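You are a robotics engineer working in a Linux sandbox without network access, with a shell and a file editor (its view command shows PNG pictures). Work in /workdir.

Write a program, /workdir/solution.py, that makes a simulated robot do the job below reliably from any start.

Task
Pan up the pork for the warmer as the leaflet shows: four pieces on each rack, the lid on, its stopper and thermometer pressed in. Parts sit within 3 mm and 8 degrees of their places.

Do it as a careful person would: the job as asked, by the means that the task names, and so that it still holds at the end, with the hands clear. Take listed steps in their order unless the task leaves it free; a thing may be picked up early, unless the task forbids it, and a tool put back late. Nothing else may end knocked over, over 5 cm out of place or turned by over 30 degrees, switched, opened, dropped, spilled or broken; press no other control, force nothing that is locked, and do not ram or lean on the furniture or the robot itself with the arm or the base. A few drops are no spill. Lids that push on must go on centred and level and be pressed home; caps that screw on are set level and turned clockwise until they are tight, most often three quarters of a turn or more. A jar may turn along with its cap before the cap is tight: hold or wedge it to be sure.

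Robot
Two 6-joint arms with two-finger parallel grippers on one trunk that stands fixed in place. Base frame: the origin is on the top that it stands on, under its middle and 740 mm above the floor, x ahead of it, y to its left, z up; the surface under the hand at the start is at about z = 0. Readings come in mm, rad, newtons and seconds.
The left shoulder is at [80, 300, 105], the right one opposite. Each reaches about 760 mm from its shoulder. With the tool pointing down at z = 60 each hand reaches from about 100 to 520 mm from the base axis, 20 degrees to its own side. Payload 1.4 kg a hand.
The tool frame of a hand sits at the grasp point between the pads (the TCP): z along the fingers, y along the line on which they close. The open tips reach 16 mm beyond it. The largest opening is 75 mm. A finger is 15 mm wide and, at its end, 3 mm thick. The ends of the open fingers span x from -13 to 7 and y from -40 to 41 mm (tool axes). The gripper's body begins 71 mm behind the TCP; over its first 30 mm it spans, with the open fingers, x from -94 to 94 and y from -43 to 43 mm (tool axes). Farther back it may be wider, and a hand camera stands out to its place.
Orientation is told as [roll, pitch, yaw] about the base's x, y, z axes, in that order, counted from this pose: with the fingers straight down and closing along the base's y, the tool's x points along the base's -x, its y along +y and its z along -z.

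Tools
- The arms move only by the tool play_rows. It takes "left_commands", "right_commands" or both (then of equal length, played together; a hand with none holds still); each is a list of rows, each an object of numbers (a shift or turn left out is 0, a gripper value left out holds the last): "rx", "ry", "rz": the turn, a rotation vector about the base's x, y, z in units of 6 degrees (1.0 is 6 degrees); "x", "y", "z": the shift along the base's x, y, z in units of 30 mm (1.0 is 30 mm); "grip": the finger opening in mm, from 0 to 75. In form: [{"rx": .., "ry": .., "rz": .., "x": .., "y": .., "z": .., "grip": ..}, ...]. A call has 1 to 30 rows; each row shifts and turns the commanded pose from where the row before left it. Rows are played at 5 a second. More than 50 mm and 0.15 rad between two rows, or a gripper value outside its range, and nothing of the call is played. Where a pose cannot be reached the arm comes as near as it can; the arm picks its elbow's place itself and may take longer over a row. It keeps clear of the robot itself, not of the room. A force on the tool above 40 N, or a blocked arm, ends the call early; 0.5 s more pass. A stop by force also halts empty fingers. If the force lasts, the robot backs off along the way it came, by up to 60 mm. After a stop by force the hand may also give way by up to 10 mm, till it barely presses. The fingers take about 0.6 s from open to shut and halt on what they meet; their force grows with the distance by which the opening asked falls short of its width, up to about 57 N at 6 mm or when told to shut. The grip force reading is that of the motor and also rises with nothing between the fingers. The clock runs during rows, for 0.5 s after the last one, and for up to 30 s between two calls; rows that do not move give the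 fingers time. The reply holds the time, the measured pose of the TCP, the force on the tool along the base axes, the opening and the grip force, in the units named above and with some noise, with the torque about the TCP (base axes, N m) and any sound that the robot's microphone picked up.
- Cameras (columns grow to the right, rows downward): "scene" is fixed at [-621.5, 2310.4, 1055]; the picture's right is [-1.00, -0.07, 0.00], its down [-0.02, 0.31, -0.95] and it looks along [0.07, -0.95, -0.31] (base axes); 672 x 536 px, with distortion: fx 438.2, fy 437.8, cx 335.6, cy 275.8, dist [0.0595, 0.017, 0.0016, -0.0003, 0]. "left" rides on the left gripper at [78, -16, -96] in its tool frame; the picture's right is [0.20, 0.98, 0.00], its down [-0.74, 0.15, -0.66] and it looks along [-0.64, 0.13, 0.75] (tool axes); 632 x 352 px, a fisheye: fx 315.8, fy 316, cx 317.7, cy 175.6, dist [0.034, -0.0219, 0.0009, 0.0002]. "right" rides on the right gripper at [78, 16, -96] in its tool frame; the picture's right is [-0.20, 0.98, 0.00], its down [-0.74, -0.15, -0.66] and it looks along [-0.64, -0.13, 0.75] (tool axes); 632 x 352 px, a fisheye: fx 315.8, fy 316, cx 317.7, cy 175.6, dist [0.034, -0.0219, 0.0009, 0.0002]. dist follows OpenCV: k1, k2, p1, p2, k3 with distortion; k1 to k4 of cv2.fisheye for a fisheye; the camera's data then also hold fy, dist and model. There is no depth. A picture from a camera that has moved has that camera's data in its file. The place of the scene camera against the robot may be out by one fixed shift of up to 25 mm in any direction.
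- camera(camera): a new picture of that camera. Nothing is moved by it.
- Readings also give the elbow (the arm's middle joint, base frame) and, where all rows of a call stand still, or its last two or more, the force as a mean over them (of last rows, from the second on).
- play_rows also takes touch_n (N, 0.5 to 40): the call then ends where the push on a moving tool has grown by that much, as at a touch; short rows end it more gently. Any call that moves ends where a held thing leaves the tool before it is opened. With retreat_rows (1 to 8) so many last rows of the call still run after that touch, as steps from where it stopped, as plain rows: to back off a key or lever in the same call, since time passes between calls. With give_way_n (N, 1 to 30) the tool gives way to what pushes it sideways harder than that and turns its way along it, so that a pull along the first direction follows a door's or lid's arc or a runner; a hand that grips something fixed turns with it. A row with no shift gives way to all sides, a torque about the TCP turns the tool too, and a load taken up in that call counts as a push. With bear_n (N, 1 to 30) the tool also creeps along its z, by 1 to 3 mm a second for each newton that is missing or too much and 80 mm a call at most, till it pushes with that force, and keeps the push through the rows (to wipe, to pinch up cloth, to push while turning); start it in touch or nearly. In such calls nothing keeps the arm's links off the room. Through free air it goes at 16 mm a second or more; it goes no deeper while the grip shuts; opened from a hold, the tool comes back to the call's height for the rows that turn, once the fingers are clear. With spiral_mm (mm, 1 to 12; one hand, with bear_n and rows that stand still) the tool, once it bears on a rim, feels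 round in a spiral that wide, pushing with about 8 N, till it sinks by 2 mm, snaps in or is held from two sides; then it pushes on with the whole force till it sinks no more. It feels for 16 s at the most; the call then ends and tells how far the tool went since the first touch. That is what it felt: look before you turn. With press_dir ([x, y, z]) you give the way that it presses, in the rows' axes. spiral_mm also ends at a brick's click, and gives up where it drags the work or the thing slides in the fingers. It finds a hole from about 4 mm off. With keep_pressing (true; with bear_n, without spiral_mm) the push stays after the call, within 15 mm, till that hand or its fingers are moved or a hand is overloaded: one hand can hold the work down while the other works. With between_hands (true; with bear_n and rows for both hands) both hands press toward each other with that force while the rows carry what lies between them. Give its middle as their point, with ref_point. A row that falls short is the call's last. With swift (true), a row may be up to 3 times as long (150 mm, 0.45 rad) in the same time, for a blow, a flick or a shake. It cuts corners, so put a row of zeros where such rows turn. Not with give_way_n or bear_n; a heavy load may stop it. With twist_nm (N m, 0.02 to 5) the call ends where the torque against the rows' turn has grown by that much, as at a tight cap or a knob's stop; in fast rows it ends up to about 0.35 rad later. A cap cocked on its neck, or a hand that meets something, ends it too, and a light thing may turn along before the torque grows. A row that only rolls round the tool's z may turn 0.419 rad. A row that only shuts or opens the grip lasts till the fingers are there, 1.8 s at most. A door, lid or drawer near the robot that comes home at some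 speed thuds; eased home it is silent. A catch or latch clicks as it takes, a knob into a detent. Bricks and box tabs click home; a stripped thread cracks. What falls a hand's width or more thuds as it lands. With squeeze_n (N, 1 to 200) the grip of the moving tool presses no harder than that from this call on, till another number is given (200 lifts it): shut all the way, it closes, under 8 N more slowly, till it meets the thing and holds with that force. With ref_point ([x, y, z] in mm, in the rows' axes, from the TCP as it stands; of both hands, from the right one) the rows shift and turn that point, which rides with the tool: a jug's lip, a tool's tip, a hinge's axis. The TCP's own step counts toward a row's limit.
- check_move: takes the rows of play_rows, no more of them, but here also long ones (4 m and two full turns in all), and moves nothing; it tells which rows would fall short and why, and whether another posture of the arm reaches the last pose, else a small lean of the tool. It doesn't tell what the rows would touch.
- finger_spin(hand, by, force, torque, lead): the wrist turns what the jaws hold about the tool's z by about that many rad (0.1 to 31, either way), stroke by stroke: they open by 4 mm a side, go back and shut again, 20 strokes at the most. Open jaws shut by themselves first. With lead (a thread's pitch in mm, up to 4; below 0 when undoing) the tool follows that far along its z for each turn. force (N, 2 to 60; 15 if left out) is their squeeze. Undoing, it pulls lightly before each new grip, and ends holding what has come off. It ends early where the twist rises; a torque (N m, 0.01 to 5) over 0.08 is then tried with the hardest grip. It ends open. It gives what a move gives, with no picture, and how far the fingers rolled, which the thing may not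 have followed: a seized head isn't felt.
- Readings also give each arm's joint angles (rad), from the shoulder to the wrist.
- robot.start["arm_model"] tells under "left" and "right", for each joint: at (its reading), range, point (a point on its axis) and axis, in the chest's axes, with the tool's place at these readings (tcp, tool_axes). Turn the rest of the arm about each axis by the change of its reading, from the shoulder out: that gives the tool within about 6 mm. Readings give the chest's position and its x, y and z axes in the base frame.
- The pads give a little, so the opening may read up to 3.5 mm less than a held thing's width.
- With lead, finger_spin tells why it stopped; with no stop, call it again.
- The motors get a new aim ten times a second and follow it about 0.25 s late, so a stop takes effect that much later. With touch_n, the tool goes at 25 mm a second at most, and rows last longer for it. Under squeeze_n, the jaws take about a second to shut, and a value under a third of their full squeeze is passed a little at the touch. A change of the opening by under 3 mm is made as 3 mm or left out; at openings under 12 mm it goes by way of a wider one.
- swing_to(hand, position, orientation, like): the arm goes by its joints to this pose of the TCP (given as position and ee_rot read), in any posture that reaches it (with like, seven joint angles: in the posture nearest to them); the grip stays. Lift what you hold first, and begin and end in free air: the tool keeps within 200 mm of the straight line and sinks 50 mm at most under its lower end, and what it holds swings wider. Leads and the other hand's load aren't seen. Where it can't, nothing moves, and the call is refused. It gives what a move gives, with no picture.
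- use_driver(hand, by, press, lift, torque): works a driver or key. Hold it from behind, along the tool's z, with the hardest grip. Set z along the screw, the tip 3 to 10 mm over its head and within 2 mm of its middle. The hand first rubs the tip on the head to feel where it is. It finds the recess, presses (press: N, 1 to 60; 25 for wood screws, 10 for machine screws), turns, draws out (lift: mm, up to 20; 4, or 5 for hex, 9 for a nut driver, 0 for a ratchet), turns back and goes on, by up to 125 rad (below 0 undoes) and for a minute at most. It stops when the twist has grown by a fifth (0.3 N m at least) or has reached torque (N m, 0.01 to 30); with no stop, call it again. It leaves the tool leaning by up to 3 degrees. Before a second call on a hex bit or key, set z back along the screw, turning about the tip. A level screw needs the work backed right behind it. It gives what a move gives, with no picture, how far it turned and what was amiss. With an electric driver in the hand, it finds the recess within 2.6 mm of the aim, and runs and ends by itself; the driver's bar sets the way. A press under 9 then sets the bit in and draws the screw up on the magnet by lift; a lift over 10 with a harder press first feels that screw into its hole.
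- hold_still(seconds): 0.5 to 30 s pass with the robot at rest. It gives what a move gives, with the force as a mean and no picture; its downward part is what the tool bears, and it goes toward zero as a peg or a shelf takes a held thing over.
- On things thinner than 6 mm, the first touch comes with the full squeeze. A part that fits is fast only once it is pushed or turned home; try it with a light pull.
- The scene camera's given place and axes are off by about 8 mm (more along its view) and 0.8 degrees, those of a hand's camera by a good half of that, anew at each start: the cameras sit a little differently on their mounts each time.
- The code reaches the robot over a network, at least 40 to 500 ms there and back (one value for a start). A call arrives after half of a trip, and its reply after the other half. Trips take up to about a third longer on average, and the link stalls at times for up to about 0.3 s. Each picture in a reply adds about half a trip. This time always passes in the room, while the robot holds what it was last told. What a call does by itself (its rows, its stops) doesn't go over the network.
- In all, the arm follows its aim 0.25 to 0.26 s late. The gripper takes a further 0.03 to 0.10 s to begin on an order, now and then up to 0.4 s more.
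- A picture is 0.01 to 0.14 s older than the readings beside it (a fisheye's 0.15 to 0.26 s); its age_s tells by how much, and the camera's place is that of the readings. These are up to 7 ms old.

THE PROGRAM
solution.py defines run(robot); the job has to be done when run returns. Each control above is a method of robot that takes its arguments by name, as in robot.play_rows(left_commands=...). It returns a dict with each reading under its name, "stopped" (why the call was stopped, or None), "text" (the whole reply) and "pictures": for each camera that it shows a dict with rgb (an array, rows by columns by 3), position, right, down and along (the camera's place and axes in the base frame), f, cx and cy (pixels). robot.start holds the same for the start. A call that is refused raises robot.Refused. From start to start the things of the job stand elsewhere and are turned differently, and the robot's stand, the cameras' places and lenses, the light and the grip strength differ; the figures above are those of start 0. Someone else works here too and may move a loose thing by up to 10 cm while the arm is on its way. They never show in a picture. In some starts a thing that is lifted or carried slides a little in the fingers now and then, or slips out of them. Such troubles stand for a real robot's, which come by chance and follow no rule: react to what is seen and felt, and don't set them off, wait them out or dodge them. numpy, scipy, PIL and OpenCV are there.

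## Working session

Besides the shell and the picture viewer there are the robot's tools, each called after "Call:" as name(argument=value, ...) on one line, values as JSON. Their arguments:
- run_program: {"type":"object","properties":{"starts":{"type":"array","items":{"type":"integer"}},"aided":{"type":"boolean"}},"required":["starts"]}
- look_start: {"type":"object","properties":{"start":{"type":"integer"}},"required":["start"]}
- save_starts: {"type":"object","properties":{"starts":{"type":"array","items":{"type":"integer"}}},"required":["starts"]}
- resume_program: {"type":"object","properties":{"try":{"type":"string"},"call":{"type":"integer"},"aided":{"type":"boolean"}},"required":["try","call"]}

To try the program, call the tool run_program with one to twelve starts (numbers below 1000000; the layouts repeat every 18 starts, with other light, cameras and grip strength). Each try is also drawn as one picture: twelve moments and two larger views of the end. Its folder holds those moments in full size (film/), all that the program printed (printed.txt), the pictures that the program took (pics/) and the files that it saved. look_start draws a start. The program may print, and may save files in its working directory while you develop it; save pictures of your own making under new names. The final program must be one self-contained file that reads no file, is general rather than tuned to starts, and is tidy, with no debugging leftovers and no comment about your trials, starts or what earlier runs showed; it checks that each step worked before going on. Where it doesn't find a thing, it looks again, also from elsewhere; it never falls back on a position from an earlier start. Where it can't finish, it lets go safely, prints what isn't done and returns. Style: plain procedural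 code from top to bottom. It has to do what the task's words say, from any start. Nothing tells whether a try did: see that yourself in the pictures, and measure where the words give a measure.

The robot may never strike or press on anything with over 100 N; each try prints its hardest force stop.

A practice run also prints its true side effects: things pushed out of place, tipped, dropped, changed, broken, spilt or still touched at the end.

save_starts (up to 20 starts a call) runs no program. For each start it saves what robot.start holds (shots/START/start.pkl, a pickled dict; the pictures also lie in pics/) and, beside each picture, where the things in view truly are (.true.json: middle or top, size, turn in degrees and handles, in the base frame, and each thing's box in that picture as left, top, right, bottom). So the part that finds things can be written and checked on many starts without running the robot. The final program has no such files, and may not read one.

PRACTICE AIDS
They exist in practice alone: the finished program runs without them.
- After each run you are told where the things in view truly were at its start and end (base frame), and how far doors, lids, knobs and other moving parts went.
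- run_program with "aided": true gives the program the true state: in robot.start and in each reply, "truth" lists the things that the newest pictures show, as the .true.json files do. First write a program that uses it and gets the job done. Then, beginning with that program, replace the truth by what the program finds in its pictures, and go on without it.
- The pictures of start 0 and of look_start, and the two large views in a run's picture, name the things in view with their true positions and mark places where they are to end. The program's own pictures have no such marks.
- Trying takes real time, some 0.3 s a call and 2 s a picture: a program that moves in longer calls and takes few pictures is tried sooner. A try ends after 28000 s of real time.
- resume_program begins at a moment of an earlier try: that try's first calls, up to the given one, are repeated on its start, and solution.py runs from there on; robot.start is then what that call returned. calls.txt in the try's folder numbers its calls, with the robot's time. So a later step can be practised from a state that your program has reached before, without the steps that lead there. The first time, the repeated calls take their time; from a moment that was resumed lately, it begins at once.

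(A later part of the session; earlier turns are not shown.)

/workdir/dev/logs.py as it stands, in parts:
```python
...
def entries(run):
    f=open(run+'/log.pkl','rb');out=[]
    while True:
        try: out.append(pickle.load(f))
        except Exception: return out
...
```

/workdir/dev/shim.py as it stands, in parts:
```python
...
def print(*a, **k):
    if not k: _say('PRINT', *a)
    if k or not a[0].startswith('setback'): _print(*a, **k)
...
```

```bash
cd /workdir; grep -v '^\[[0-9]* [0-9]*s\]     ' runs/014_start31/dev.txt | head -40 | cut -c1-230; echo; grep -E 'PLAN|PLACED|PRINT|TEXT|INSPECT|FOLLOW|BLOCKED|TWIN' runs/014_start22/dev.txt | head -70 | cut -c1-200
```

```text
[42 74s] SURVEY cpu 48 []
[42 74s] PLAN left low rack 2 [ 79. 487.   0.] -> [261. 187.   4.]  cost 1.3 lean 8 tilt 0 cpu 48
[45 113s]   TWIN low rack [ 0. 36.] 0.8
[45 113s]   FOLLOW low rack 2 True [19.6 -1.2 -0.3] err [-19.1   1.5  -0.7] yaw 0.5 tilt 0/0
[45 113s]   look low!:1.0/0.39/21 low:0.9/0.80/5 | low rack True err [-19.1   1.5  -0.7] yaw 0.5 tilt 0/0
[45 113s] INSPECT low rack 2 err [-0.1  6.3 -0.4] yaw 0.6 tilt 0/0 => err [-19.1   1.5  -0.7] yaw 0.5 tilt 0/0
[45 113s] PLAN left low rack 2 [ 98. 486.  -0.] -> [261. 187.   4.]  cost 1.2 lean 8 tilt 0 cpu 49
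[47 119s]   TWIN low rack [ 0. 24.] 0.82
[47 119s]   TWIN low rack [  0. -36.] 0.81
[47 119s]   FOLLOW low rack 2 True [-22.6  -6.6   0.2] err [ 0.6 14.9 -0.5] yaw 0.8 tilt 0/0
[47 119s]   look low!:0.9/0.31/3 tal:0.5/0.47/10 low:0.8/0.82/1 | low rack True err [ 0.6 14.9 -0.5] yaw 0.8 tilt 0/0
[47 119s] PLAN left low rack 2 [ 75. 479.   0.] -> [261. 187.   4.]  cost 2.6 lean 8 tilt 0 cpu 50
[49 124s]   look low:1.0/0.83/9 | low rack True err [-0.2 15.4 -0.5] yaw 0.7 tilt 0/0
[49 124s] INSPECT low rack 2 err [ 0.6 14.9 -0.5] yaw 0.8 tilt 0/0 => err [-0.2 15.4 -0.5] yaw 0.7 tilt 0/0
[49 124s] PLAN left low rack 2 [ 76. 478.   0.] -> [261. 187.   4.]  cost 2.8 lean 8 tilt 0 cpu 50
[51 128s]   look low:0.9/0.78/1 tal!:0.5/0.45/4 | low rack True err [-0.1 15.8 -0.5] yaw 0.7 tilt 0/0
[54 132s]   look low:0.8/0.67/3 tal!:0.2/0.31/13 | None
[54 132s]   settle 0  [0.2 0.2 0.3] [0.2 0.2 0.3] 0.4 deg None
[55 133s]   grip (0, 200) 3.3 59.3
[59 142s]   held False [0. 0. 0.] [0. 0. 0.] err [1.6 6.7 1. ] yaw -0.1 tilt 1/1
[59 142s]   FOLLOW pan 0 False [0. 0. 0.] err [ 6.4  2.1 -0.4] yaw 0.6 tilt 0/0
[59 142s]   look tal!:0.9/0.27/1 lid:0.2/0.52/3 hol:0.7/0.67/13 | pan False err [ 6.4  2.1 -0.4] yaw 0.6 tilt 0/0
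[60 143s]   settle 1  [2.7 1.3 2.3] [ 0.4 -0.9  0.6] 0.4 deg [0.4, -0.1, -1.0]
[62 147s]   held False [0. 0. 0.] [0. 0. 0.] err [0.  4.9 1.5] yaw -0.6 tilt 0/1
[62 147s]   look tal!:0.5/0.34/1 pan:0.4/0.41/10 hol:0.4/0.52/10 | None
[65 151s]   settle 3  [-1.3 -0.2  0. ] [-0.1  0.4 -1. ] 0.3 deg [0.1, -0.2, -1.5]
[68 155s]   settle 2  [-0.2  0.4  2. ] [-0.3 -0.3  0.6] 0.3 deg [0.6, -1.0, -0.2]
[69 156s]   grip (36,) 36.3 0.0
[72 160s]   look low:0.9/0.80/2 tal!:0.9/0.28/16 pan!:0.6/0.29/7 hol:0.6/0.63/11 | low rack True err [1.5 4.4 0.7] yaw -0.5 tilt 0/0
[72 160s] PLACED low rack [3.8 1.6 0.6] TRUE off [ 6.  -1.1] z [4.0, 45.0] yaw 2 tilt 0
[74 163s]   TWIN low rack [  0. -36.] 0.83
[74 163s]   TWIN low rack [ 0. 24.] 0.83
[74 163s]   FOLLOW low rack 2 True [ 1.   4.3 -0.3] err [5.5 3.2 0.6] yaw 0.1 tilt 0/0
[74 163s]   look low!:1.0/0.83/32 lid!:0.4/0.61/35 pan:0.5/0.56/15 low:1.0/0.83/13 | low rack True err [5.5 3.2 0.6] yaw 0.1 tilt 0/0
[74 163s] INSPECT low rack 2 err [1.5 4.4 0.7] yaw -0.5 tilt 0/0 => err [5.5 3.2 0.6] yaw 0.1 tilt 0/0 [6.9 1.5 1.2] TRUE off [ 6.  -1.1] z [4.0, 45.0] yaw 2 tilt 0
[74 163s] PLAN left low rack 2 [260. 192.   5.] -> [260. 185.   4.]  cost 0.1 lean 8 tilt -0 cpu 53
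[76 168s]   TWIN low rack [ 0. 12.] 0.82
[76 168s]   TWIN low rack [ 0. 36.] 0.82
[76 168s]   TWIN low rack [  0. -12.] 0.69
[76 168s]   FOLLOW low rack 2 True [-15.4  -6.5  -0.5] err [-0.1 19.   0.1] yaw -0.4 tilt 0/0

[42 88s] PLAN left low rack 2 [202. 687.  -0.] -> [312. 264.   4.]  cost 1.1 lean 8 tilt -0 cpu 49
[44 126s] INSPECT low rack 2 err [-0.8 -0.3 -0.6] yaw -0.3 tilt 0/0 => err [-0.5 -0.5 -0.6] yaw -0.3 tilt 0/0
[44 126s] PLAN left low rack 2 [203. 688.  -0.] -> [312. 264.   4.]  cost 1.1 lean 8 tilt -0 cpu 49
[55 152s]   FOLLOW pan 0 False [0. 0. 0.] err [ 0.5 -0.5 -0.1] yaw -0.0 tilt 0/0
[67 172s] PLACED low rack [0.8 0.7 0.1] TRUE off [0. 0.] z [4.0, 45.0] yaw 0 tilt 0
[69 177s] INSPECT low rack 2 err [ 0.7 -0.2 -1.4] yaw -0.1 tilt 0/0 => err [ 0.8 -0.3 -1.3] yaw 0.0 tilt 0/0 [0.9 0.6 0.2] TRUE off [0. 0.] z [4.0, 45.0] yaw 0 tilt 0
[69 177s] PLAN left pork 10 [245.  10.  18.] -> [310. 224.  12.]  cost 0.7 lean 10 tilt -0 cpu 51
[71 181s]   FOLLOW pork 10 False [0. 0. 0.] err [-1.5  2.6  0.3] yaw -0.2 tilt 1/0
[71 181s] INSPECT pork 10 err [-1.5  2.7  0.4] yaw -0.2 tilt 1/0 => err [-0.8  2.1  0.4] yaw -0.2 tilt 1/0
[71 181s] PLAN left pork 10 [246.  10.  18.] -> [310. 224.  13.]  cost 0.7 lean 10 tilt -0 cpu 52
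[94 222s] PLACED pork [0.9 0.  0.2] TRUE off [ 0.  -1.4] z [13.0, 53.0] yaw -0 tilt 0
[94 222s] PLAN left pork 9 [382.  23.  18.] -> [314. 304.  13.]  cost 1.2 lean 10 tilt 0 cpu 53
[96 227s] INSPECT pork 9 err [ 0.4 -0.9 -0.4] yaw -0.3 tilt 0/0 => err [ 0.2 -0.7 -0.4] yaw -0.3 tilt 0/0
[96 227s] PLAN left pork 9 [382.  22.  18.] -> [314. 304.  13.]  cost 1.2 lean 10 tilt -0 cpu 53
[117 266s] PLACED pork [0.4 0.  0.2] TRUE off [0.  0.3] z [13.0, 53.0] yaw 1 tilt 0
[117 266s] PLAN left pork 12 [252. -67.  19.] -> [307. 159.  13.]  cost 1.3 lean 20 tilt 0 cpu 55
[119 271s] INSPECT pork 12 err [-2.4  0.5  0.9] yaw 0.1 tilt 1/0 => err [-1.  -0.2  1. ] yaw 0.1 tilt 0/0
[119 271s] PLAN left pork 12 [254. -67.  19.] -> [307. 159.  13.]  cost 1.3 lean 20 tilt 0 cpu 55
[128 289s] PRINT setback: the pork can't be set down as it is held
[129 290s] PRINT setback: the pork can't be set down as it is held
[130 292s] PRINT setback: the pork can't be set down as it is held
[146 316s] PLAN left pork 12 [273. -14.  18.] -> [308. 159.  13.]  cost 1.1 lean 10 tilt 0 cpu 56
[148 321s] INSPECT pork 12 err [-1.3  1.   0. ] yaw -0.5 tilt 0/0 => err [-0.5  0.3  0. ] yaw -0.5 tilt 0/0
[148 321s] PLAN left pork 12 [274. -15.  18.] -> [307. 160.  13.]  cost 1.1 lean 10 tilt 0 cpu 57
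[172 363s] PLACED pork [0.5 0.1 0.3] TRUE off [0.6 0.4] z [13.0, 53.0] yaw 0 tilt 0
[172 363s] PLAN left pork 14 [387. -54.  19.] -> [316. 369.  13.]  cost 2.9 lean 19 tilt -0 cpu 58
[174 368s] INSPECT pork 14 err [-2.2  1.4  0.7] yaw 1.9 tilt 1/0 => err [-0.2  1.5  0.5] yaw 1.9 tilt 1/0
[174 368s] PLAN left pork 14 [389. -53.  19.] -> [316. 369.  13.]  cost 2.9 lean 19 tilt -0 cpu 59
[182 383s] PRINT setback: the pork can't be set down as it is held
[183 385s] PRINT setback: the pork can't be set down as it is held
[184 386s] PRINT setback: the pork can't be set down as it is held
[199 410s] PLAN left pork 14 [278.   1.  18.] -> [316. 369.  13.]  cost 1.1 lean 10 tilt 0 cpu 60
[201 415s] INSPECT pork 14 err [-1.3  0.8  0. ] yaw 0.5 tilt 0/0 => err [-0.4  0.6  0. ] yaw 0.5 tilt 0/0
[201 415s] PLAN left pork 14 [278.   0.  18.] -> [316. 369.  13.]  cost 1.1 lean 10 tilt 0 cpu 60
[226 460s] PLACED pork [0.5 0.1 0.2] TRUE off [0.3 1.6] z [13.0, 53.0] yaw -0 tilt 0
[228 465s] INSPECT pork 9 err [-0.3 -0.4 -0.4] yaw -1.0 tilt 0/0 => err [ 0.2 -1.1 -0.4] yaw -1.0 tilt 0/0 [0.2 0.2 0.2] TRUE off [0.  0.4] z [13.0, 53.0] yaw 1 tilt 0
[230 468s]   FOLLOW pork 10 False [0. 0. 0.] err [-0.8 -0.1 -0.3] yaw -0.0 tilt 0/0
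[230 468s] INSPECT pork 10 err [-0.8 -0.1 -0.3] yaw -0.0 tilt 0/0 => err [-1.   0.5 -0.3] yaw -0.0 tilt 0/0 [0.9 0.2 0.2] TRUE off [ 0.  -1.4] z [13.0, 53.0] yaw -0 tilt 0
[232 471s] INSPECT pork 12 err [0.2 0.8 0.1] yaw 0.1 tilt 0/0 => err [-0.6 -0.1  0.1] yaw 0.1 tilt 0/0 [1.1 0.  0.2] TRUE off [0.6 0.4] z [13.0, 53.0] yaw -0 tilt 0
[234 474s] INSPECT pork 14 err [ 0.3  1.2 -0.4] yaw 0.1 tilt 0/0 => err [ 0.9  1.  -0.4] yaw 0.1 tilt 0/0 [0.4 0.1 0.2] TRUE off [0.3 1.6] z [13.0, 53.0] yaw -0 tilt 0
[234 474s] PLAN left tall rack 3 [428. 590.   0.] -> [312. 263.   4.]  cost 0.5 lean 24 tilt 0 cpu 62
[236 478s] INSPECT tall rack 3 err [ 1.1  0.7 -0.2] yaw 0.6 tilt 0/0 => err [ 1.3  0.3 -0.2] yaw 0.3 tilt 0/0
[236 478s] PLAN left tall rack 3 [428. 591.   0.] -> [312. 263.   4.]  cost 0.5 lean 24 tilt 0 cpu 62
[249 505s]   FOLLOW pan 0 False [0. 0. 0.] err [ 0.4 -0.3 -0.1] yaw -0.0 tilt 0/0
[262 527s] PLACED tall rack [0.3 0.7 0.2] TRUE off [ 0. -1.] z [4.0, 97.0] yaw -0 tilt 0
[264 531s] INSPECT tall rack 3 err [ 0.4  0.6 -1. ] yaw -0.2 tilt 0/0 => err [ 0.5  0.6 -0.9] yaw -0.1 tilt 0/0 [0.2 0.6 0.2] TRUE off [ 0. -1.] z [4.0, 97.0] yaw -0 tilt 0
[264 531s] PLAN left pork 7 [ 407. -158.   18.] -> [307. 159.  65.]  cost 2.1 lean 40 tilt -0 cpu 64
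[266 536s] INSPECT pork 7 err [ 2.6 -0.   0.2] yaw 0.8 tilt 0/0 => err [-0.2  0.2 -0.2] yaw 0.8 tilt 0/0
[266 536s] PLAN left pork 7 [ 409. -160.   18.] -> [307. 159.  65.]  cost 2.1 lean 40 tilt -0 cpu 64
[276 556s] PRINT setback: the pork can't be set down as it is held
[277 557s] PRINT setback: the pork can't be set down as it is held
[278 559s] PRINT setback: the pork can't be set down as it is held
[281 563s]   FOLLOW stopper 15 False [0. 0. 0.] err [-1.1  0.4  0.8] yaw -0.0 tilt 0/0
[284 568s]   FOLLOW stopper 15 False [0. 0. 0.] err [-1.1  0.4  0.8] yaw -0.0 tilt 0/0
[295 585s] PLAN left pork 7 [271.   9.  18.] -> [310. 224.  65.]  cost 0.8 lean 10 tilt 0 cpu 65
[297 590s] INSPECT pork 7 err [-1.1 -1.5  0. ] yaw 0.9 tilt 0/0 => err [-0.7 -1.5  0. ] yaw 0.9 tilt 0/0
[297 590s] PLAN left pork 7 [271.   9.  18.] -> [310. 224.  65.]  cost 0.8 lean 10 tilt 0 cpu 66
[317 626s] PLACED pork [0.2 0.1 0.1] TRUE off [-2.1  1.4] z [65.0, 105.0] yaw 0 tilt 0
[317 626s] PLAN right pork 11 [ 240. -213.   18.] -> [290. -21.  18.] RELAY cost 3.3 lean 1 tilt -1 cpu 67
[320 635s] INSPECT pork 11 err [ 2.  -0.9 -0.2] yaw 1.7 tilt 1/0 => err [ 0.8 -0.2 -0.4] yaw 1.7 tilt 1/0
[320 635s] PLAN right pork 11 [ 242. -213.   18.] -> [305. -33.  18.] RELAY cost 3.3 lean 1 tilt -1 cpu 68
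[344 678s] PLAN left pork 11 [305. -34.  18.] -> [314. 304.  65.]  cost 0.8 lean 10 tilt 0 cpu 69
[346 683s]   FOLLOW pork 11 False [0. 0. 0.] err [-0.8  0.9  0. ] yaw 0.6 tilt 0/0
[346 683s] INSPECT pork 11 err [-0.8  0.9  0. ] yaw 0.6 tilt 0/0 => err [-2.6 -0.3  0. ] yaw 0.6 tilt 0/0
[346 683s] PLAN left pork 11 [304. -32.  18.] -> [314. 304.  65.]  cost 0.8 lean 10 tilt 0 cpu 70
[374 738s] PLACED pork [0.4 0.  0. ] TRUE off [-1.   0.4] z [65.0, 105.0] yaw 0 tilt 0
[374 738s] PLAN right pork 8 [ 372. -309.    0.] -> [266. -17.  18.] RELAY cost 3.7 lean 1 tilt -0 cpu 71
[377 747s] INSPECT pork 8 err [ 1.1 -0.6  0. ] yaw -1.4 tilt 1/0 => err [ 1.2 -0.6  0. ] yaw -1.4 tilt 1/0
[377 747s] PLAN right pork 8 [ 372. -309.    0.] -> [261. -18.  18.] RELAY cost 3.7 lean 1 tilt -0 cpu 72
[401 790s] PLAN left pork 8 [261. -18.  18.] -> [317. 368.  65.]  cost 1.2 lean 10 tilt 0 cpu 73
```

```bash
cd /workdir; tail -qn1 runs/014_*/dev.txt; ps aux | grep k1.py | head -3; cat v/k1a.txt | tail -5 | sed -E 's/ po[LR][0-9]+\/0\([012]\.[0-9]\)[vw]*//g; s/ po\*[LR][0-9]+\/0\([345]\.[0-9]\)[vw]*/ */g' | cut -c1-320; ls -la --time-style=full-iso runs/014_*/dev.txt runs/014_*/film.png | cut -c30-; tail -qn1 runs/009_*/dev.txt;  grep -E 'PLAN|PLACED|PRINT|TEXT|INSPECT|FOLLOW|BLOCKED|TWIN|held' runs/014_start22/dev.txt | awk -F'[][ ]' '$2>400' | head -60 | cut -c1-200
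```

```text
[738 1270s] END real 2341 s, cpu 168 s
[897 1801s] END real 3457 s, cpu 214 s
[542 934s] END real 1658 s, cpu 103 s
[620 1154s] END real 1752 s, cpu 120 s
agent     8588  0.0  0.0   4320  2648 ?        S    20:49   0:00 grep k1.py
no pork
10 20 loL0/0(0.1)w * po*R0/0(6.2)w poL10/0(3.6)w taL16/0(0.5)w po*R22/10(6.6)v liL44/14(2.7)w stR44/0(3.6)w thR32/0(1.3)vw
12 37 loL0/0(0.1)w poL14/-10(2.9) taL16/0(2.9)w * * * liL35/-35(1.0)w st*R36/0(7.3)w stL20/0(1.4)vww thR36/0(1.6)w
14 20 loL0/0(0.1)w poL14/-10(3.1) poL10/0(3.7)w taL16/0(0.3)w * * * liL31/28(0.9)ww stL36/0(2.9) thL28/0(1.1)
16 31 loL0/0(0.2)w * taL24/0(0.5)w poR40/0(3.3)w * * * liL40/35(1.3) stR36/0(2.7)w thL44/0(2.7)
907 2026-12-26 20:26:55.260604673 +0000 runs/014_start18/dev.txt
042 1970-01-01 00:00:00.000000000 +0000 runs/014_start18/film.png
510 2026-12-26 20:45:36.412639338 +0000 runs/014_start22/dev.txt
285 1970-01-01 00:00:00.000000000 +0000 runs/014_start22/film.png
797 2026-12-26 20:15:19.248583154 +0000 runs/014_start29/dev.txt
085 1970-01-01 00:00:00.000000000 +0000 runs/014_start29/film.png
236 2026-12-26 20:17:02.320586340 +0000 runs/014_start31/dev.txt
240 1970-01-01 00:00:00.000000000 +0000 runs/014_start31/film.png
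[938 2072s] END real 3577 s, cpu 145 s
[1496 2500s] END real 4620 s, cpu 155 s
[480 810s] END real 1679 s, cpu 112 s
[727 1394s] END real 2519 s, cpu 103 s
[941 1530s] END real 3015 s, cpu 108 s
[1001 1966s] END real 3705 s, cpu 118 s
[547 886s] END real 1875 s, cpu 91 s
[800 1254s] END real 2629 s, cpu 113 s
[1525 2640s] END real 4788 s, cpu 253 s
[1119 2206s] END real 4002 s, cpu 120 s
[931 1530s] END real 3059 s, cpu 120 s
[862 1680s] END real 3050 s, cpu 104 s
[401 790s] PLAN left pork 8 [261. -18.  18.] -> [317. 368.  65.]  cost 1.2 lean 10 tilt 0 cpu 73
[403 795s] INSPECT pork 8 err [ 0.6 -0.6  0. ] yaw 0.9 tilt 0/0 => err [ 0.6 -1.8  0. ] yaw 0.9 tilt 0/0
[403 795s] PLAN left pork 8 [260. -18.  18.] -> [317. 368.  65.]  cost 1.2 lean 10 tilt 0 cpu 73
[428 846s] PLACED pork [0.6 0.1 0.2] TRUE off [0.2 3.4] z [65.0, 105.0] yaw -1 tilt 0
[428 846s] PLAN left pork 13 [147. -39.  -1.] -> [308. 160.  65.]  cost 5.4 lean 19 tilt -2 cpu 77
[430 854s] INSPECT pork 13 err [ 3.6  0.9 -1.3] yaw 0.4 tilt 2/0 => err [ 2.3  0.2 -1.2] yaw 0.4 tilt 2/0
[430 854s] PLAN right pork 13 [148. -41.  -1.] -> [248. -52.  18.] RELAY cost 5.5 lean 11 tilt 2 cpu 81
[460 913s] PLAN left pork 13 [247. -53.  18.] -> [308. 159.  65.]  cost 1.2 lean 10 tilt 0 cpu 82
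[462 919s] INSPECT pork 13 err [ 2.  -0.7  0. ] yaw 0.0 tilt 0/0 => err [ 3.2 -0.7  0. ] yaw 0.0 tilt 0/0
[462 919s] PLAN left pork 13 [247. -52.  18.] -> [308. 159.  65.]  cost 1.2 lean 10 tilt 0 cpu 82
[472 942s] PRINT setback: the pork can't be set down as it is held
[473 944s] PRINT setback: the pork can't be set down as it is held
[474 945s] PRINT setback: the pork can't be set down as it is held
[491 971s] PLAN left pork 13 [268.  -1.  18.] -> [308. 160.  65.]  cost 1.2 lean 10 tilt 0 cpu 83
[493 975s] INSPECT pork 13 err [ 2.  -1.5  0. ] yaw 0.6 tilt 0/0 => err [ 2.6 -1.2  0. ] yaw 0.6 tilt 0/0
[493 975s] PLAN left pork 13 [268.  -1.  18.] -> [308. 159.  65.]  cost 1.2 lean 10 tilt 0 cpu 83
[516 1015s] PLACED pork [0.4 0.1 0.2] TRUE off [-1.3 -0.8] z [65.0, 105.0] yaw 0 tilt 0
[518 1020s] INSPECT pork 7 err [-0.9 -2.4  0.1] yaw -0.3 tilt 0/0 => err [-0.9 -2.1  0.1] yaw -0.3 tilt 0/0 [0.8 0.2 0.2] TRUE off [-2.1  1.4] z [65.0, 105.0] yaw 0 tilt 0
[520 1023s] INSPECT pork 8 err [ 2.   0.4 -0. ] yaw 0.9 tilt 0/0 => err [ 2.2  0.3 -0. ] yaw 0.9 tilt 0/0 [1.4 0.  0. ] TRUE off [0.2 3.7] z [65.0, 105.0] yaw -1 tilt 0
[522 1026s] INSPECT pork 11 err [-0.4  1.4 -0. ] yaw -0.1 tilt 0/0 => err [-0.   2.1 -0. ] yaw -0.1 tilt 0/0 [0.3 0.  0. ] TRUE off [-1.   0.4] z [65.0, 105.0] yaw 0 tilt 0
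[524 1029s] INSPECT pork 13 err [ 1.4 -1.2 -0.1] yaw -0.3 tilt 0/0 => err [ 1.  -2.2 -0.1] yaw -0.3 tilt 0/0 [0.4 0.2 0.2] TRUE off [-1.3 -0.9] z [65.0, 105.0] yaw 0 tilt 0
[524 1029s] PLAN left lid 4 [527. 247.   1.] -> [175. 599.   0.] RELAY cost 4.5 lean 34 tilt 21 cpu 91
[524 1029s] PLAN left stopper 15 [604.  24.   1.] -> [309. 191. 126.]  cost 2.8 lean 40 tilt 0 cpu 91
[524 1029s] PLAN right thermometer 16 [ 651. -160.   -0.] -> [150. -52.   0.] RELAY cost 14.6 lean 39 tilt -1 cpu 149
[524 1029s] PLAN left lid 4 [527. 247.   1.] -> [313. 264.  55.]  cost 0.8 lean 28 tilt 28 cpu 150
[524 1029s] PLAN left stopper 15 [604.  24.   1.] -> [316. 338. 125.]  cost 2.8 lean 40 tilt 0 cpu 150
[524 1029s] PLAN right thermometer 16 [ 651. -160.   -0.] -> [310. 191. 112.]  cost 1.9 lean 39 tilt -1 cpu 150
[524 1029s] PLAN left lid 4 [527. 247.   1.] -> [313. 264.  55.]  cost 0.8 lean 28 tilt 28 cpu 151
[527 1068s] INSPECT lid 4 err [-1.1 -0.1 -0.5] yaw 0.3 tilt 0/0 => err [-1.3  0.1 -0.5] yaw 0.3 tilt 0/0
[527 1068s] PLAN left lid 4 [528. 247.   1.] -> [313. 264.  55.]  cost 0.8 lean 28 tilt 28 cpu 151
[539 1095s]   held True [-1.3  0.2  0.8] [ 0.  -0.4 -0.4] err [-1.9  1.8 -1.1] yaw 0.2 tilt 1/1
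[539 1095s]   FOLLOW pan 0 False [0. 0. 0.] err [ 1.1 -1.2 -0.3] yaw -0.1 tilt 0/0
[541 1098s]   held True [-0.2 -0.  -0. ] [ 0.  -0.1  0. ] err [-2.4  0.8 -1.4] yaw -0.1 tilt 0/1
[548 1110s] PLACED lid [1.  2.4 0.7] TRUE off [0. 0.] z [55.0, 168.0] yaw 0 tilt 0
[552 1119s] INSPECT lid 4 err [-1.7  0.6  1.1] yaw 0.3 tilt 1/0 => err [-1.2  0.7  0. ] yaw 0.4 tilt 0/0 [1.1 1.4 0.7] TRUE off [0. 0.] z [55.0, 168.0] yaw -0 tilt 0
[552 1119s] PLAN left stopper 15 [604.  23.   1.] -> [315. 338. 127.]  cost 2.8 lean 40 tilt 0 cpu 153
[554 1124s] INSPECT stopper 15 err [0.  0.7 0.1] yaw -0.0 tilt 0/0 => err [0.3 0.7 0. ] yaw -0.0 tilt 0/0
[554 1124s] PLAN left stopper 15 [604.  23.   1.] -> [315. 338. 127.]  cost 2.8 lean 40 tilt 0 cpu 153
[565 1147s]   held True [-2.7  0.4  9. ] [-0.3  4.7  0.5] err [ 9.4 -3.9 -3.4] yaw -0.0 tilt 5/1
[568 1151s]   held True [0.  0.  0.1] [-0.   0.1 -0.2] err [ 9.  -3.9 -2.8] yaw -0.0 tilt 0/4
[584 1177s] PLACED stopper [7.1 5.  0.5] TRUE off [0.4 3.1] z [125.0, 168.0] yaw -5 tilt 39
[586 1182s]   FOLLOW stopper 15 False [0. 0. 0.] err [ 3.5 -1.4 -0.6] yaw -0.0 tilt 0/39
[588 1186s]   FOLLOW stopper 15 False [0. 0. 0.] err [ 3.5 -1.4 -0.5] yaw -0.0 tilt 0/39
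[590 1192s]   FOLLOW stopper 15 False [0. 0. 0.] err [ 3.5 -1.5 -0.4] yaw -0.0 tilt 0/39
[593 1201s]   FOLLOW stopper 15 True [-7.7  2.9  6.3] err [-3.2  1.6  5.9] yaw -0.0 tilt 3/39
[593 1201s] INSPECT stopper 15 err [ 3.5 -1.3 -0.5] yaw -0.0 tilt 0/39 => err [-3.2  1.6  5.9] yaw -0.0 tilt 3/39 [ 1.  11.3  3.1] TRUE off [0.4 2.9] z [125.0, 168.0] yaw -4 tilt 39
[595 1204s] INSPECT stopper 15 err [-3.2  1.6  5.9] yaw -0.0 tilt 3/39 => err [-2.1  1.2  4.5] yaw -0.0 tilt 3/39 [ 0.5 10.   2.8] TRUE off [0.4 3. ] z [125.0, 168.0] yaw -4 tilt 39
[595 1204s] PLAN left stopper 15 [314. 337. 136.] -> [314. 337. 126.]  cost 1.7 lean 25 tilt 0 cpu 155
[597 1209s]   FOLLOW stopper 15 False [0. 0. 0.] err [-2.1  1.2  4.5] yaw -0.0 tilt 3/39
[597 1209s] PRINT setback: the stopper is not seen before the hand
[600 1215s] INSPECT stopper 15 err [-2.1  1.2  4.5] yaw -0.0 tilt 3/39 => err [-1.5  0.9  6.1] yaw -0.0 tilt 4/39 [ 1.  11.7  3.3] TRUE off [0.4 3.1] z [125.0, 168.0] yaw -5 tilt 39
[600 1215s] PLAN left stopper 15 [315. 337. 138.] -> [314. 337. 126.]  cost 2.2 lean 29 tilt -1 cpu 156
[613 1238s]   held True [ 3.2 -0.2 -1.9] [ 0.3 27.1 -0.2] err [ 0.8  0.5 -1.7] yaw -0.0 tilt 28/25
[616 1244s]   held True [-1.2 -0.   0.8] [ 0.  -1.4 -0.1] err [ 1.5  0.1 -0.3] yaw -0.0 tilt 1/3
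[625 1259s]   TEXT None | ["left hand out of reach, approached as far as the arm can: row 2 (row 2: the arm would meet the robot's body; short by 8.0 mm and 0.035 rad)", 'heard: snap'] [[-0.2, -0.3, 1
[625 1259s] PRINT setback: the left arm fell short of its goal
[629 1265s]   held True [-2.8  1.8  4.8] [-1.9 -8.   3.5] err [ 0.9 -2.9 -2. ] yaw 0.0 tilt 1/6
[629 1265s]   FOLLOW lid 4 False [0. 0. 0.] err [ 0.2 15.6 -9.6] yaw -2.4 tilt 0/6
[631 1269s]   settle 2 BLOCKED [-21.1  -3.3 -23.4] [-16.   -0.9 -23.8] 5.8 deg [2.2, 0.8, 4.9]
[633 1271s]   held True [0.2 0.8 0.2] [-0.8  0.1  1. ] err [ 2.3 -1.  -0.4] yaw 0.0 tilt 4/1
```

```bash
cd /workdir; head -19 runs/014_start31/dev.txt | cut -c1-120 | tail -18 | cut -c9-; grep -E 'PLAN|PLACED|PRINT|TEXT|FOLLOW|BLOCKED|TWIN|held' runs/014_start18/dev.txt | grep -v 'FOLLOW pork.*False' | awk '!(/PLAN/ && $4==k && $6==p){print} {k=$4;p=$6}' | cut -c1-170 | sed 's/cpu.*//' | grep -v 'PLAN.*pork' | head -90
```

```text
     pan [261. 187.  -0.] 92 err [ 6.5  2.  -0.4] yaw 0.5 tilt 0/0
     grate [ 289. -181.    0.] 91 err [ 5.2 -0.5  0.1] yaw 0.3 tilt 0/0
     low rack [ 79. 487.   0.] 162 err [-0.1  6.3 -0.4] yaw 0.6 tilt 0/0
     tall rack [376. 527.  -0.] 94 err [-8.7 -3.9 -0.4] yaw 0.5 tilt 0/0
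     lid [488. 146.   0.] -89 err [-2.8 -0.9 -0.9] yaw 0.3 tilt 0/0
     holder [ 484. -119.   -0.] 91 no truth
     leaflet [575. 551.   0.] -89 err [ 3.2 -6.   2.2] yaw 0.3 tilt 0/0
     pork [122. 116.   1.] 102 err [ 0.5 -0.4  1. ] yaw -0.6 tilt 0/0
     pork [ 230. -168.   18.] 21 err [-0.2  3.8 -0.4] yaw -1.3 tilt 2/0
     pork [ 383. -378.    0.] 179 err [-1.2 -4.1  0.1] yaw 1.7 tilt 0/0
     pork [ 485. -230.   -1.] 171 err [-0.4 -4.5 -0.9] yaw 3.0 tilt 1/0
     pork [201. -46.  17.] 9 err [-0.8  4.1 -1.5] yaw 1.8 tilt 1/0
     pork [ 325. -277.   17.] 73 err [ 4.3 -0.3 -0.9] yaw -0.1 tilt 1/0
     pork [367. -54.  17.] 3 err [-2.   2.6 -0.6] yaw 0.2 tilt 0/0
     pork [ 364. -142.   18.] -178 err [ 1.5 -4.6  0.4] yaw 0.9 tilt 1/0
     stopper [ 395. -285.   19.] 0 err [1.9 3.4 0.1] yaw 0.0 tilt 1/0
     thermometer [647.   0.   1.] 1 err [-1.1  3.8  0.8] yaw -0.0 tilt 2/0
 PLAN left low rack 2 [ 79. 487.   0.] -> [261. 187.   4.]  cost 1.3 lean 8 tilt 0 cpu 48
[42 70s] PLAN left low rack 2 [ 66. 596.  -0.] -> [298. 320.   4.]  cost 0.1 lean 0 tilt 0 
[54 121s]   held True [-0.2  0.1  0.6] [-0.3 -0.2 -0.2] err [ 0.9  0.3 -1.2] yaw 0.3 tilt 0/1
[54 121s]   FOLLOW pan 0 False [0. 0. 0.] err [-0.2  0.1  0. ] yaw 0.1 tilt 0/0
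[56 125s]   held True [-0.   0.1  0.1] [ 0.1 -0.   0.1] err [ 0.5  1.2 -1.5] yaw -0.1 tilt 0/1
[66 137s] PLACED low rack [1.7 0.2 0.2] TRUE off [2.  1.1] z [4.0, 45.0] yaw -0 tilt 0
[96 179s] PLACED pork [0.8 0.1 0.2] TRUE off [1.  0.5] z [13.0, 53.0] yaw 0 tilt 0
[123 217s] PLACED pork [0.4 0.  0.2] TRUE off [-0.1  1.6] z [13.0, 53.0] yaw -0 tilt 0
[148 253s] PLACED pork [0.5 0.  0.2] TRUE off [-0.7  0.6] z [13.0, 53.0] yaw -1 tilt 0
[193 336s]   FOLLOW tall rack 3 False [0. 0. 0.] err [ 1.  -1.4 -0.2] yaw -0.6 tilt 0/0
[202 347s] PLACED pork [0.5 0.  0.2] TRUE off [-0.3 -1.5] z [13.0, 53.0] yaw -0 tilt 0
[210 358s] PLAN left tall rack 3 [403. 603.   0.] -> [300. 320.   4.]  cost 2.4 lean 24 tilt 0 
[223 382s]   held True [-1.3  0.3  1.1] [-0.2 -0.7 -0.1] err [-0.7 -0.4 -0.8] yaw 0.3 tilt 1/0
[226 387s]   held True [ 0.1 -0.1  0.2] [-0.   0.1 -0.1] err [-1.5 -1.3 -1.4] yaw 0.7 tilt 1/1
[238 401s] PLACED tall rack [0.8 0.7 0.3] TRUE off [0. 0.] z [4.0, 97.0] yaw 0 tilt 0
[300 497s] PLACED pork [0.6 0.1 0. ] TRUE off [-0.1  2.4] z [65.0, 105.0] yaw 0 tilt 0
[352 581s] PLACED pork [0.3 0.  0.1] TRUE off [ 1.  -0.3] z [65.0, 105.0] yaw 0 tilt 0
[412 675s] PLACED pork [1.1 0.1 0.1] TRUE off [0.6 0.5] z [65.0, 105.0] yaw 0 tilt 0
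[424 708s] PRINT setback: the pork is not seen between the fingers
[435 734s] PRINT setback: the pork is not seen between the fingers
[440 750s]   TEXT stopped in row 22 (right hand): the arm was blocked; the commanded pose is now the measured one | ['stops so far: 1'] [[0.0, 0.3, -1.6]]
[440 750s] PRINT setback: the right arm was stopped: stopped in row 22 (right hand): the arm was blocked; the commanded pose is now the measured one
[472 811s]   FOLLOW pork 7 True [ 6.5  6.1 -0.4] err [-1.8 -1.2 -0.4] yaw -1.2 tilt 0/0
[497 855s] PLACED pork [0.5 0.1 0.1] TRUE off [0.3 1.1] z [65.0, 105.0] yaw 1 tilt 0
[505 862s] PLAN left lid 4 [612. 206.   0.] -> [300. 320.  55.]  cost 1.9 lean 44 tilt 35 
[505 862s] PLAN left stopper 15 [ 373. -193.   19.] -> [373. 318. 125.]  cost 2.2 lean 36 tilt -0 
[505 862s] PLAN left thermometer 16 [517. -60.   5.] -> [226. 322. 112.]  cost 4.5 lean 36 tilt -1 
[505 862s] PLAN left lid 4 [612. 206.   0.] -> [300. 320.  55.]  cost 2.5 lean 48 tilt -35 
[505 862s] PLAN left stopper 15 [ 373. -193.   19.] -> [226. 322. 125.]  cost 3.0 lean 32 tilt -0 
[505 862s] PLAN left thermometer 16 [517. -60.   5.] -> [373. 318. 112.]  cost 3.3 lean 41 tilt -0 
[505 862s] PLAN left lid 4 [612. 206.   0.] -> [300. 320.  55.]  cost 1.9 lean 44 tilt 35 
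[518 890s]   held True [2.3 1.1 1.6] [-0.4 -0.2  0.5] err [-1.3 -2.1 -1.1] yaw 0.0 tilt 1/1
[518 890s]   FOLLOW pan 0 False [0. 0. 0.] err [-2.2 -0.2 -0.2] yaw -0.2 tilt 0/0
[520 892s]   held True [-0.7  0.2  1. ] [-0.1 -0.4  0.2] err [-1.7 -2.8 -1.8] yaw -0.5 tilt 0/0
[532 907s] PLACED lid [0.8 0.2 0.1] TRUE off [-0.1  2. ] z [55.0, 168.0] yaw 0 tilt 0
[536 914s] PLAN left stopper 15 [ 373. -193.   19.] -> [372. 317. 126.]  cost 2.2 lean 36 tilt -0 
[551 944s]   held True [-0.1 -0.4  0.1] [ 0.4  0.5 -0.6] err [ 1.7 -1.1 -0.8] yaw -0.0 tilt 2/2
[554 947s]   held True [-0.3  0.1  0.1] [-0.1 -0.2  0.2] err [ 2.4 -0.8 -1.6] yaw -0.0 tilt 0/1
[563 958s]   TEXT None | ['heard: snap', 'stops so far: 1'] [[1.5, -0.4, 17.7]]
[568 964s] PLACED stopper [1.1 0.4 0.2] TRUE off [ 0.5 -0.4] z [125.0, 154.0] yaw 67 tilt 0
[570 969s] PLAN left thermometer 16 [517. -60.   5.] -> [225. 321. 113.]  cost 8.4 lean 41 tilt -0 
[585 1002s]   held False [0. 0. 0.] [0. 0. 0.] err [ 0.9 -0.9 -1.5] yaw 0.0 tilt 1/0
[587 1004s]   held True [ 0.9  0.1 -0.4] [-0.   2.4 -0.1] err [ 2.2 -3.4  0.5] yaw 0.0 tilt 2/0
[593 1012s]   TEXT None | ["left hand out of reach, approached as far as the arm can: row 2 (row 2: the arm would meet the robot's body; short by 8.0 mm and 0.035 rad)", 
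[593 1012s] PRINT setback: the left arm fell short of its goal
[597 1017s]   held True [-3.8 -0.1  3.3] [  0.  -10.1   0.1] err [ 1.6 -2.4 -0.9] yaw 0.0 tilt 1/2
[597 1017s]   FOLLOW lid 4 False [0. 0. 0.] err [-45.4  -2.3  -9.7] yaw -3.1 tilt 0/1
[601 1022s]   settle 4 BLOCKED [-42.9  -5.1 -21.3] [8.5 2.9 4.9] 2.2 deg [0.2, -0.5, -0.2]
[603 1024s]   held False [0. 0. 0.] [0. 0. 0.] err [ 2.9 -3.  -0.1] yaw 0.0 tilt 3/2
[605 1027s]   settle 2 BLOCKED [ 5.7  1.9 13. ] [ 6.9  1.7 11.1] 3.6 deg [-2.1, 0.3, 4.6]
[605 1027s] PRINT setback: the thermometer meets something above its place
[609 1032s]   held True [ 2.6 -0.1 -2.2] [ 0.2  6.3 -0.5] err [ 1.9 -2.7  0.1] yaw 0.0 tilt 6/3
[609 1032s]   FOLLOW lid 4 False [0. 0. 0.] err [-37.2  -6.   -9.7] yaw -2.1 tilt 0/2
[612 1035s]   held False [0. 0. 0.] [0. 0. 0.] err [ 2.6 -2.7 -2.8] yaw 0.0 tilt 1/5
[615 1039s]   settle 3 BLOCKED [-1.1  2.3  6.7] [-0.   1.8  6.5] 1.7 deg [-2.8, 1.8, 4.9]
[615 1039s] PRINT setback: the thermometer meets something above its place
[619 1046s]   held True [-0.2 -0.1  0.8] [-0.  -1.8  0.2] err [ 2.5 -1.8  0.2] yaw 0.0 tilt 2/2
[621 1048s]   held True [ 0.   0.1 -0. ] [-0.1  0.   0.1] err [ 2.  -0.9 -0.6] yaw 0.0 tilt 0/1
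[629 1058s] PLAN left thermometer 16 [222. 100.  -0.] -> [225. 321. 112.]  cost 2.3 lean 20 tilt -0 
[644 1091s]   held True [-0.2 -0.3 -0.5] [ 0.3 -0.2 -0.3] err [-1.  -1.3  0.3] yaw 0.0 tilt 0/1
[644 1091s]   FOLLOW lid 4 False [0. 0. 0.] err [-42.7 -51.2   6.3] yaw 6.9 tilt 0/26
[647 1094s]   held True [-0.2 -0.2  0.2] [ 0.2 -0.1 -0.3] err [-1.1 -0.5 -0.4] yaw 0.0 tilt 1/1
[658 1108s]   TEXT stopped in row 3 (left hand): the force on the tool passed its limit at 40 N (the readings are from after the stop); the commanded pose is now the meas
[658 1108s] PRINT setback: the left arm was stopped: stopped in row 3 (left hand): the force on the tool passed its limit at 40 N (the readings are from after the stop); 
[662 1113s]   held False [0. 0. 0.] [0. 0. 0.] err [-10.7  -1.   -5.8] yaw 0.0 tilt 1/42
[662 1113s]   FOLLOW lid 4 False [0. 0. 0.] err [-42.7 -51.2   6.3] yaw 7.9 tilt 0/26
[664 1114s]   held False [0. 0. 0.] [0. 0. 0.] err [-11.4  -1.1  -5.2] yaw 0.0 tilt 0/42
[677 1133s]   TEXT None | ['heard: thud', 'stops so far: 2, the hardest at 40 N'] [[1.2, 0.5, -0.5]]
[678 1133s]   FOLLOW thermometer 16 False [0. 0. 0.] err [-112.6 -350.   112.3] yaw 0.0 tilt 0/180
[678 1133s] PLACED thermometer [1.8 0.  0. ] TRUE off [169.7 325.1] z [0.0, 39.0] yaw -63 tilt 180
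[680 1136s]   FOLLOW thermometer 16 False [0. 0. 0.] err [-112.6 -350.   112.3] yaw 0.0 tilt 0/180
[682 1140s]   FOLLOW thermometer 16 False [0. 0. 0.] err [-112.6 -350.   112.3] yaw 0.0 tilt 0/180
[684 1142s]   FOLLOW thermometer 16 False [0. 0. 0.] err [-112.6 -350.   112.3] yaw 0.0 tilt 0/180
[687 1152s]   FOLLOW thermometer 16 False [0. 0. 0.] no truth
[689 1154s]   FOLLOW thermometer 16 False [0. 0. 0.] no truth
[730 1223s] NO PLAN thermometer
[733 1242s]   FOLLOW thermometer 16 False [0. 0. 0.] err [  3.2   0.7 -18.5] yaw 0.0 tilt 6/180
[735 1244s]   FOLLOW thermometer 16 False [0. 0. 0.] err [  3.2   0.7 -18.5] yaw 0.0 tilt 6/180
[737 1247s] NO PLAN thermometer
[737 1247s] PRINT not done: thermometer on the lid
```

```bash
cd /workdir; cat dev/r.py | head -30; python3 dev/r.py 014_start22 619 626 j | cut -c1-260; python3 dev/r.py 014_start18 590 594 j | cut -c1-260; python3 - <<'EOF'
import sys; sys.path.insert(0,'dev')
from lib import *
for run,n in(('014_start22',625),('014_start18',593)):
    for e in entries('/workdir/runs/'+run):
        if e[0]==n: print(e[3]['text'][-700:])
EOF
```

```text
import sys; sys.path.insert(0,'dev')
from logs import *
L=entries('runs/'+sys.argv[1]); a,b=int(sys.argv[2]),int(sys.argv[3])
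for n,name,args,d in L:
    if a<=n<=b:
        h='left' if 'left_commands' in args or args.get('camera')=='left' else 'right'
        rows=args.get(h+'_commands',[])
        tot=np.sum([[r.get(k,0) for k in 'xyz'] for r in rows],0)*30 if rows else ''
        print(n,name,h,len(rows),tot,{k:v for k,v in args.items() if 'commands' not in k},d.get(h+'_position',''),d.get(h+'_wrist_force',''),d.get(h+'_grip_width',''),d.get(h+'_grip_force',''), d.get(h+'_joint angles','') if len(sys.argv)>4 else '')
        t=[l for l in d.get('text','').split('\n') if not l.startswith(('left_','right_','chest','clock','left joints','right joints')) and l.strip()]
        if t and name!='camera': print('    ',t)
619 play_rows left 3 [ 0.26 -0.4   1.28] {} [308.3, 342.9, 159.1] [-0.8, 0.6, -0.6] 16.3 54.6 [-0.494, -0.634, 0.0, 2.332, 0.698, 0.92, -0.635]
620 play_rows left 5 [  0.23   0.07 -11.42] {} [309.9, 343.5, 151.7] [0.0, -0.1, -1.0] 16.3 54.8 [-0.499, -0.635, 0.0, 2.368, 0.654, 0.909, -0.635]
621 play_rows left 3 [-11.68  -2.02 -17.04] {} [308.3, 343.0, 146.4] [0.3, 0.1, 3.4] 16.3 55.0 [-0.501, -0.634, 0.0, 2.381, 0.653, 0.911, -0.635]
622 play_rows left 3 [-12.81  -2.58 -15.92] {} [308.1, 342.8, 146.0] [1.9, 1.7, 8.1] 16.3 55.6 [-0.499, -0.634, 0.0, 2.382, 0.654, 0.913, -0.634]
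623 play_rows left 3 [-13.85  -3.09 -14.69] {} [307.0, 342.7, 143.0] [2.4, -0.4, 8.2] 16.3 55.1 [-0.501, -0.627, 0.0, 2.384, 0.66, 0.913, -0.634]
624 play_rows left 3 [-14.78  -3.55 -13.37] {} [306.6, 341.9, 142.3] [2.1, -0.9, 13.4] 16.3 55.5 [-0.501, -0.627, 0.0, 2.384, 0.663, 0.909, -0.634]
625 play_rows left 3 [-15.61  -3.95 -11.95] {} [306.5, 341.3, 141.3] [-0.2, -0.3, 16.7] 16.3 54.8 [-0.499, -0.621, 0.0, 2.386, 0.663, 0.909, -0.63]
     ["left hand out of reach, approached as far as the arm can: row 2 (row 2: the arm would meet the robot's body; short by 8.0 mm and 0.035 rad)", 'heard: snap']
626 hold_still right 0  {'seconds': 0.5} [124.0, -526.3, 272.1] [-1.0, 0.2, 0.2] 50.3 0.1 [-1.3, -0.302, 0.0, 1.506, 1.395, 1.566, 0.003]
590 play_rows left 7 [ -0.85  -0.01 -23.76] {} [236.9, 308.5, 179.4] [-2.9, -0.3, 4.6] 40.2 57.1 [-0.037, -0.955, 0.0, 2.288, 0.974, 1.602, 0.07]
     ['stops so far: 1']
591 play_rows left 3 [-11.86  -0.91 -15.38] {} [236.9, 308.6, 173.3] [-2.6, -0.6, 7.1] 40.2 57.1 [-0.026, -0.948, 0.0, 2.304, 0.97, 1.613, 0.073]
     ['stops so far: 1']
592 play_rows left 3 [-12.84  -0.94 -14.16] {} [236.1, 309.3, 171.9] [0.1, 0.2, 6.1] 40.2 56.9 [-0.031, -0.949, 0.0, 2.307, 0.972, 1.613, 0.073]
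     ['stops so far: 1']
593 play_rows left 3 [-13.71  -0.98 -12.88] {} [235.4, 309.0, 170.1] [2.0, 0.9, 7.1] 40.2 56.4 [-0.028, -0.946, 0.0, 2.309, 0.976, 1.618, 0.075]
     ["left hand out of reach, approached as far as the arm can: row 2 (row 2: the arm would meet the robot's body; short by 8.0 mm and 0.035 rad)", 'stops so far: 1']
594 hold_still right 0  {'seconds': 0.5} [122.5, -526.8, 270.7] [-0.8, 0.7, 0.5] 56.0 0.0 [-1.306, -0.297, 0.0, 1.508, 1.398, 1.566, -0.005]
     ['stops so far: 1']
9, -0.621, 0.0, 2.386, 0.663, 0.909, -0.63]
left_elbow: [-57.9, 235.9, 320.0]
left hand out of reach, approached as far as the arm can: row 2 (row 2: the arm would meet the robot's body; short by 8.0 mm and 0.035 rad)
right_position: [124.0, -526.3, 272.1]
right_ee_rot: [0.007, -0.541, -1.304]
right_wrist_force: [0.3, 0.7, 0.3]
right_ft_torque: [-0.02, 0.02, 0.0]
right_grip_width: 50.3
right_grip_force: 0.1
right_joint angles: [-1.3, -0.302, 0.0, 1.506, 1.395, 1.566, 0.003]
right_elbow: [43.9, -244.3, 356.9]
left joints allow a turn about the tool's z of: [1.396, 0.0]
chest position: [-0.0, -0.0, 105.1]
chest axes: [[1.0, 0.0, 0.0002], [0.0, 1.0, 0.0002], [-0.0002, -0.0002, 1.0]]
heard: snap
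46, 0.0, 2.309, 0.976, 1.618, 0.075]
left_elbow: [-134.1, 295.0, 260.1]
left hand out of reach, approached as far as the arm can: row 2 (row 2: the arm would meet the robot's body; short by 8.0 mm and 0.035 rad)
right_position: [122.5, -526.8, 270.7]
right_ee_rot: [0.004, -0.534, -1.3]
right_wrist_force: [0.1, 0.1, 0.7]
right_ft_torque: [0.01, -0.03, 0.02]
right_grip_width: 56.0
right_grip_force: 0.2
right_joint angles: [-1.306, -0.297, 0.0, 1.508, 1.398, 1.566, -0.005]
right_elbow: [45.0, -245.0, 356.9]
left joints allow a turn about the tool's z of: [0.0, -1.92]
chest position: [-0.0, -0.1, 105.0]
chest axes: [[1.0, 0.0, 0.0001], [0.0, 1.0, 0.0001], [-0.0001, -0.0001, 1.0]]
stops so far: 1
```

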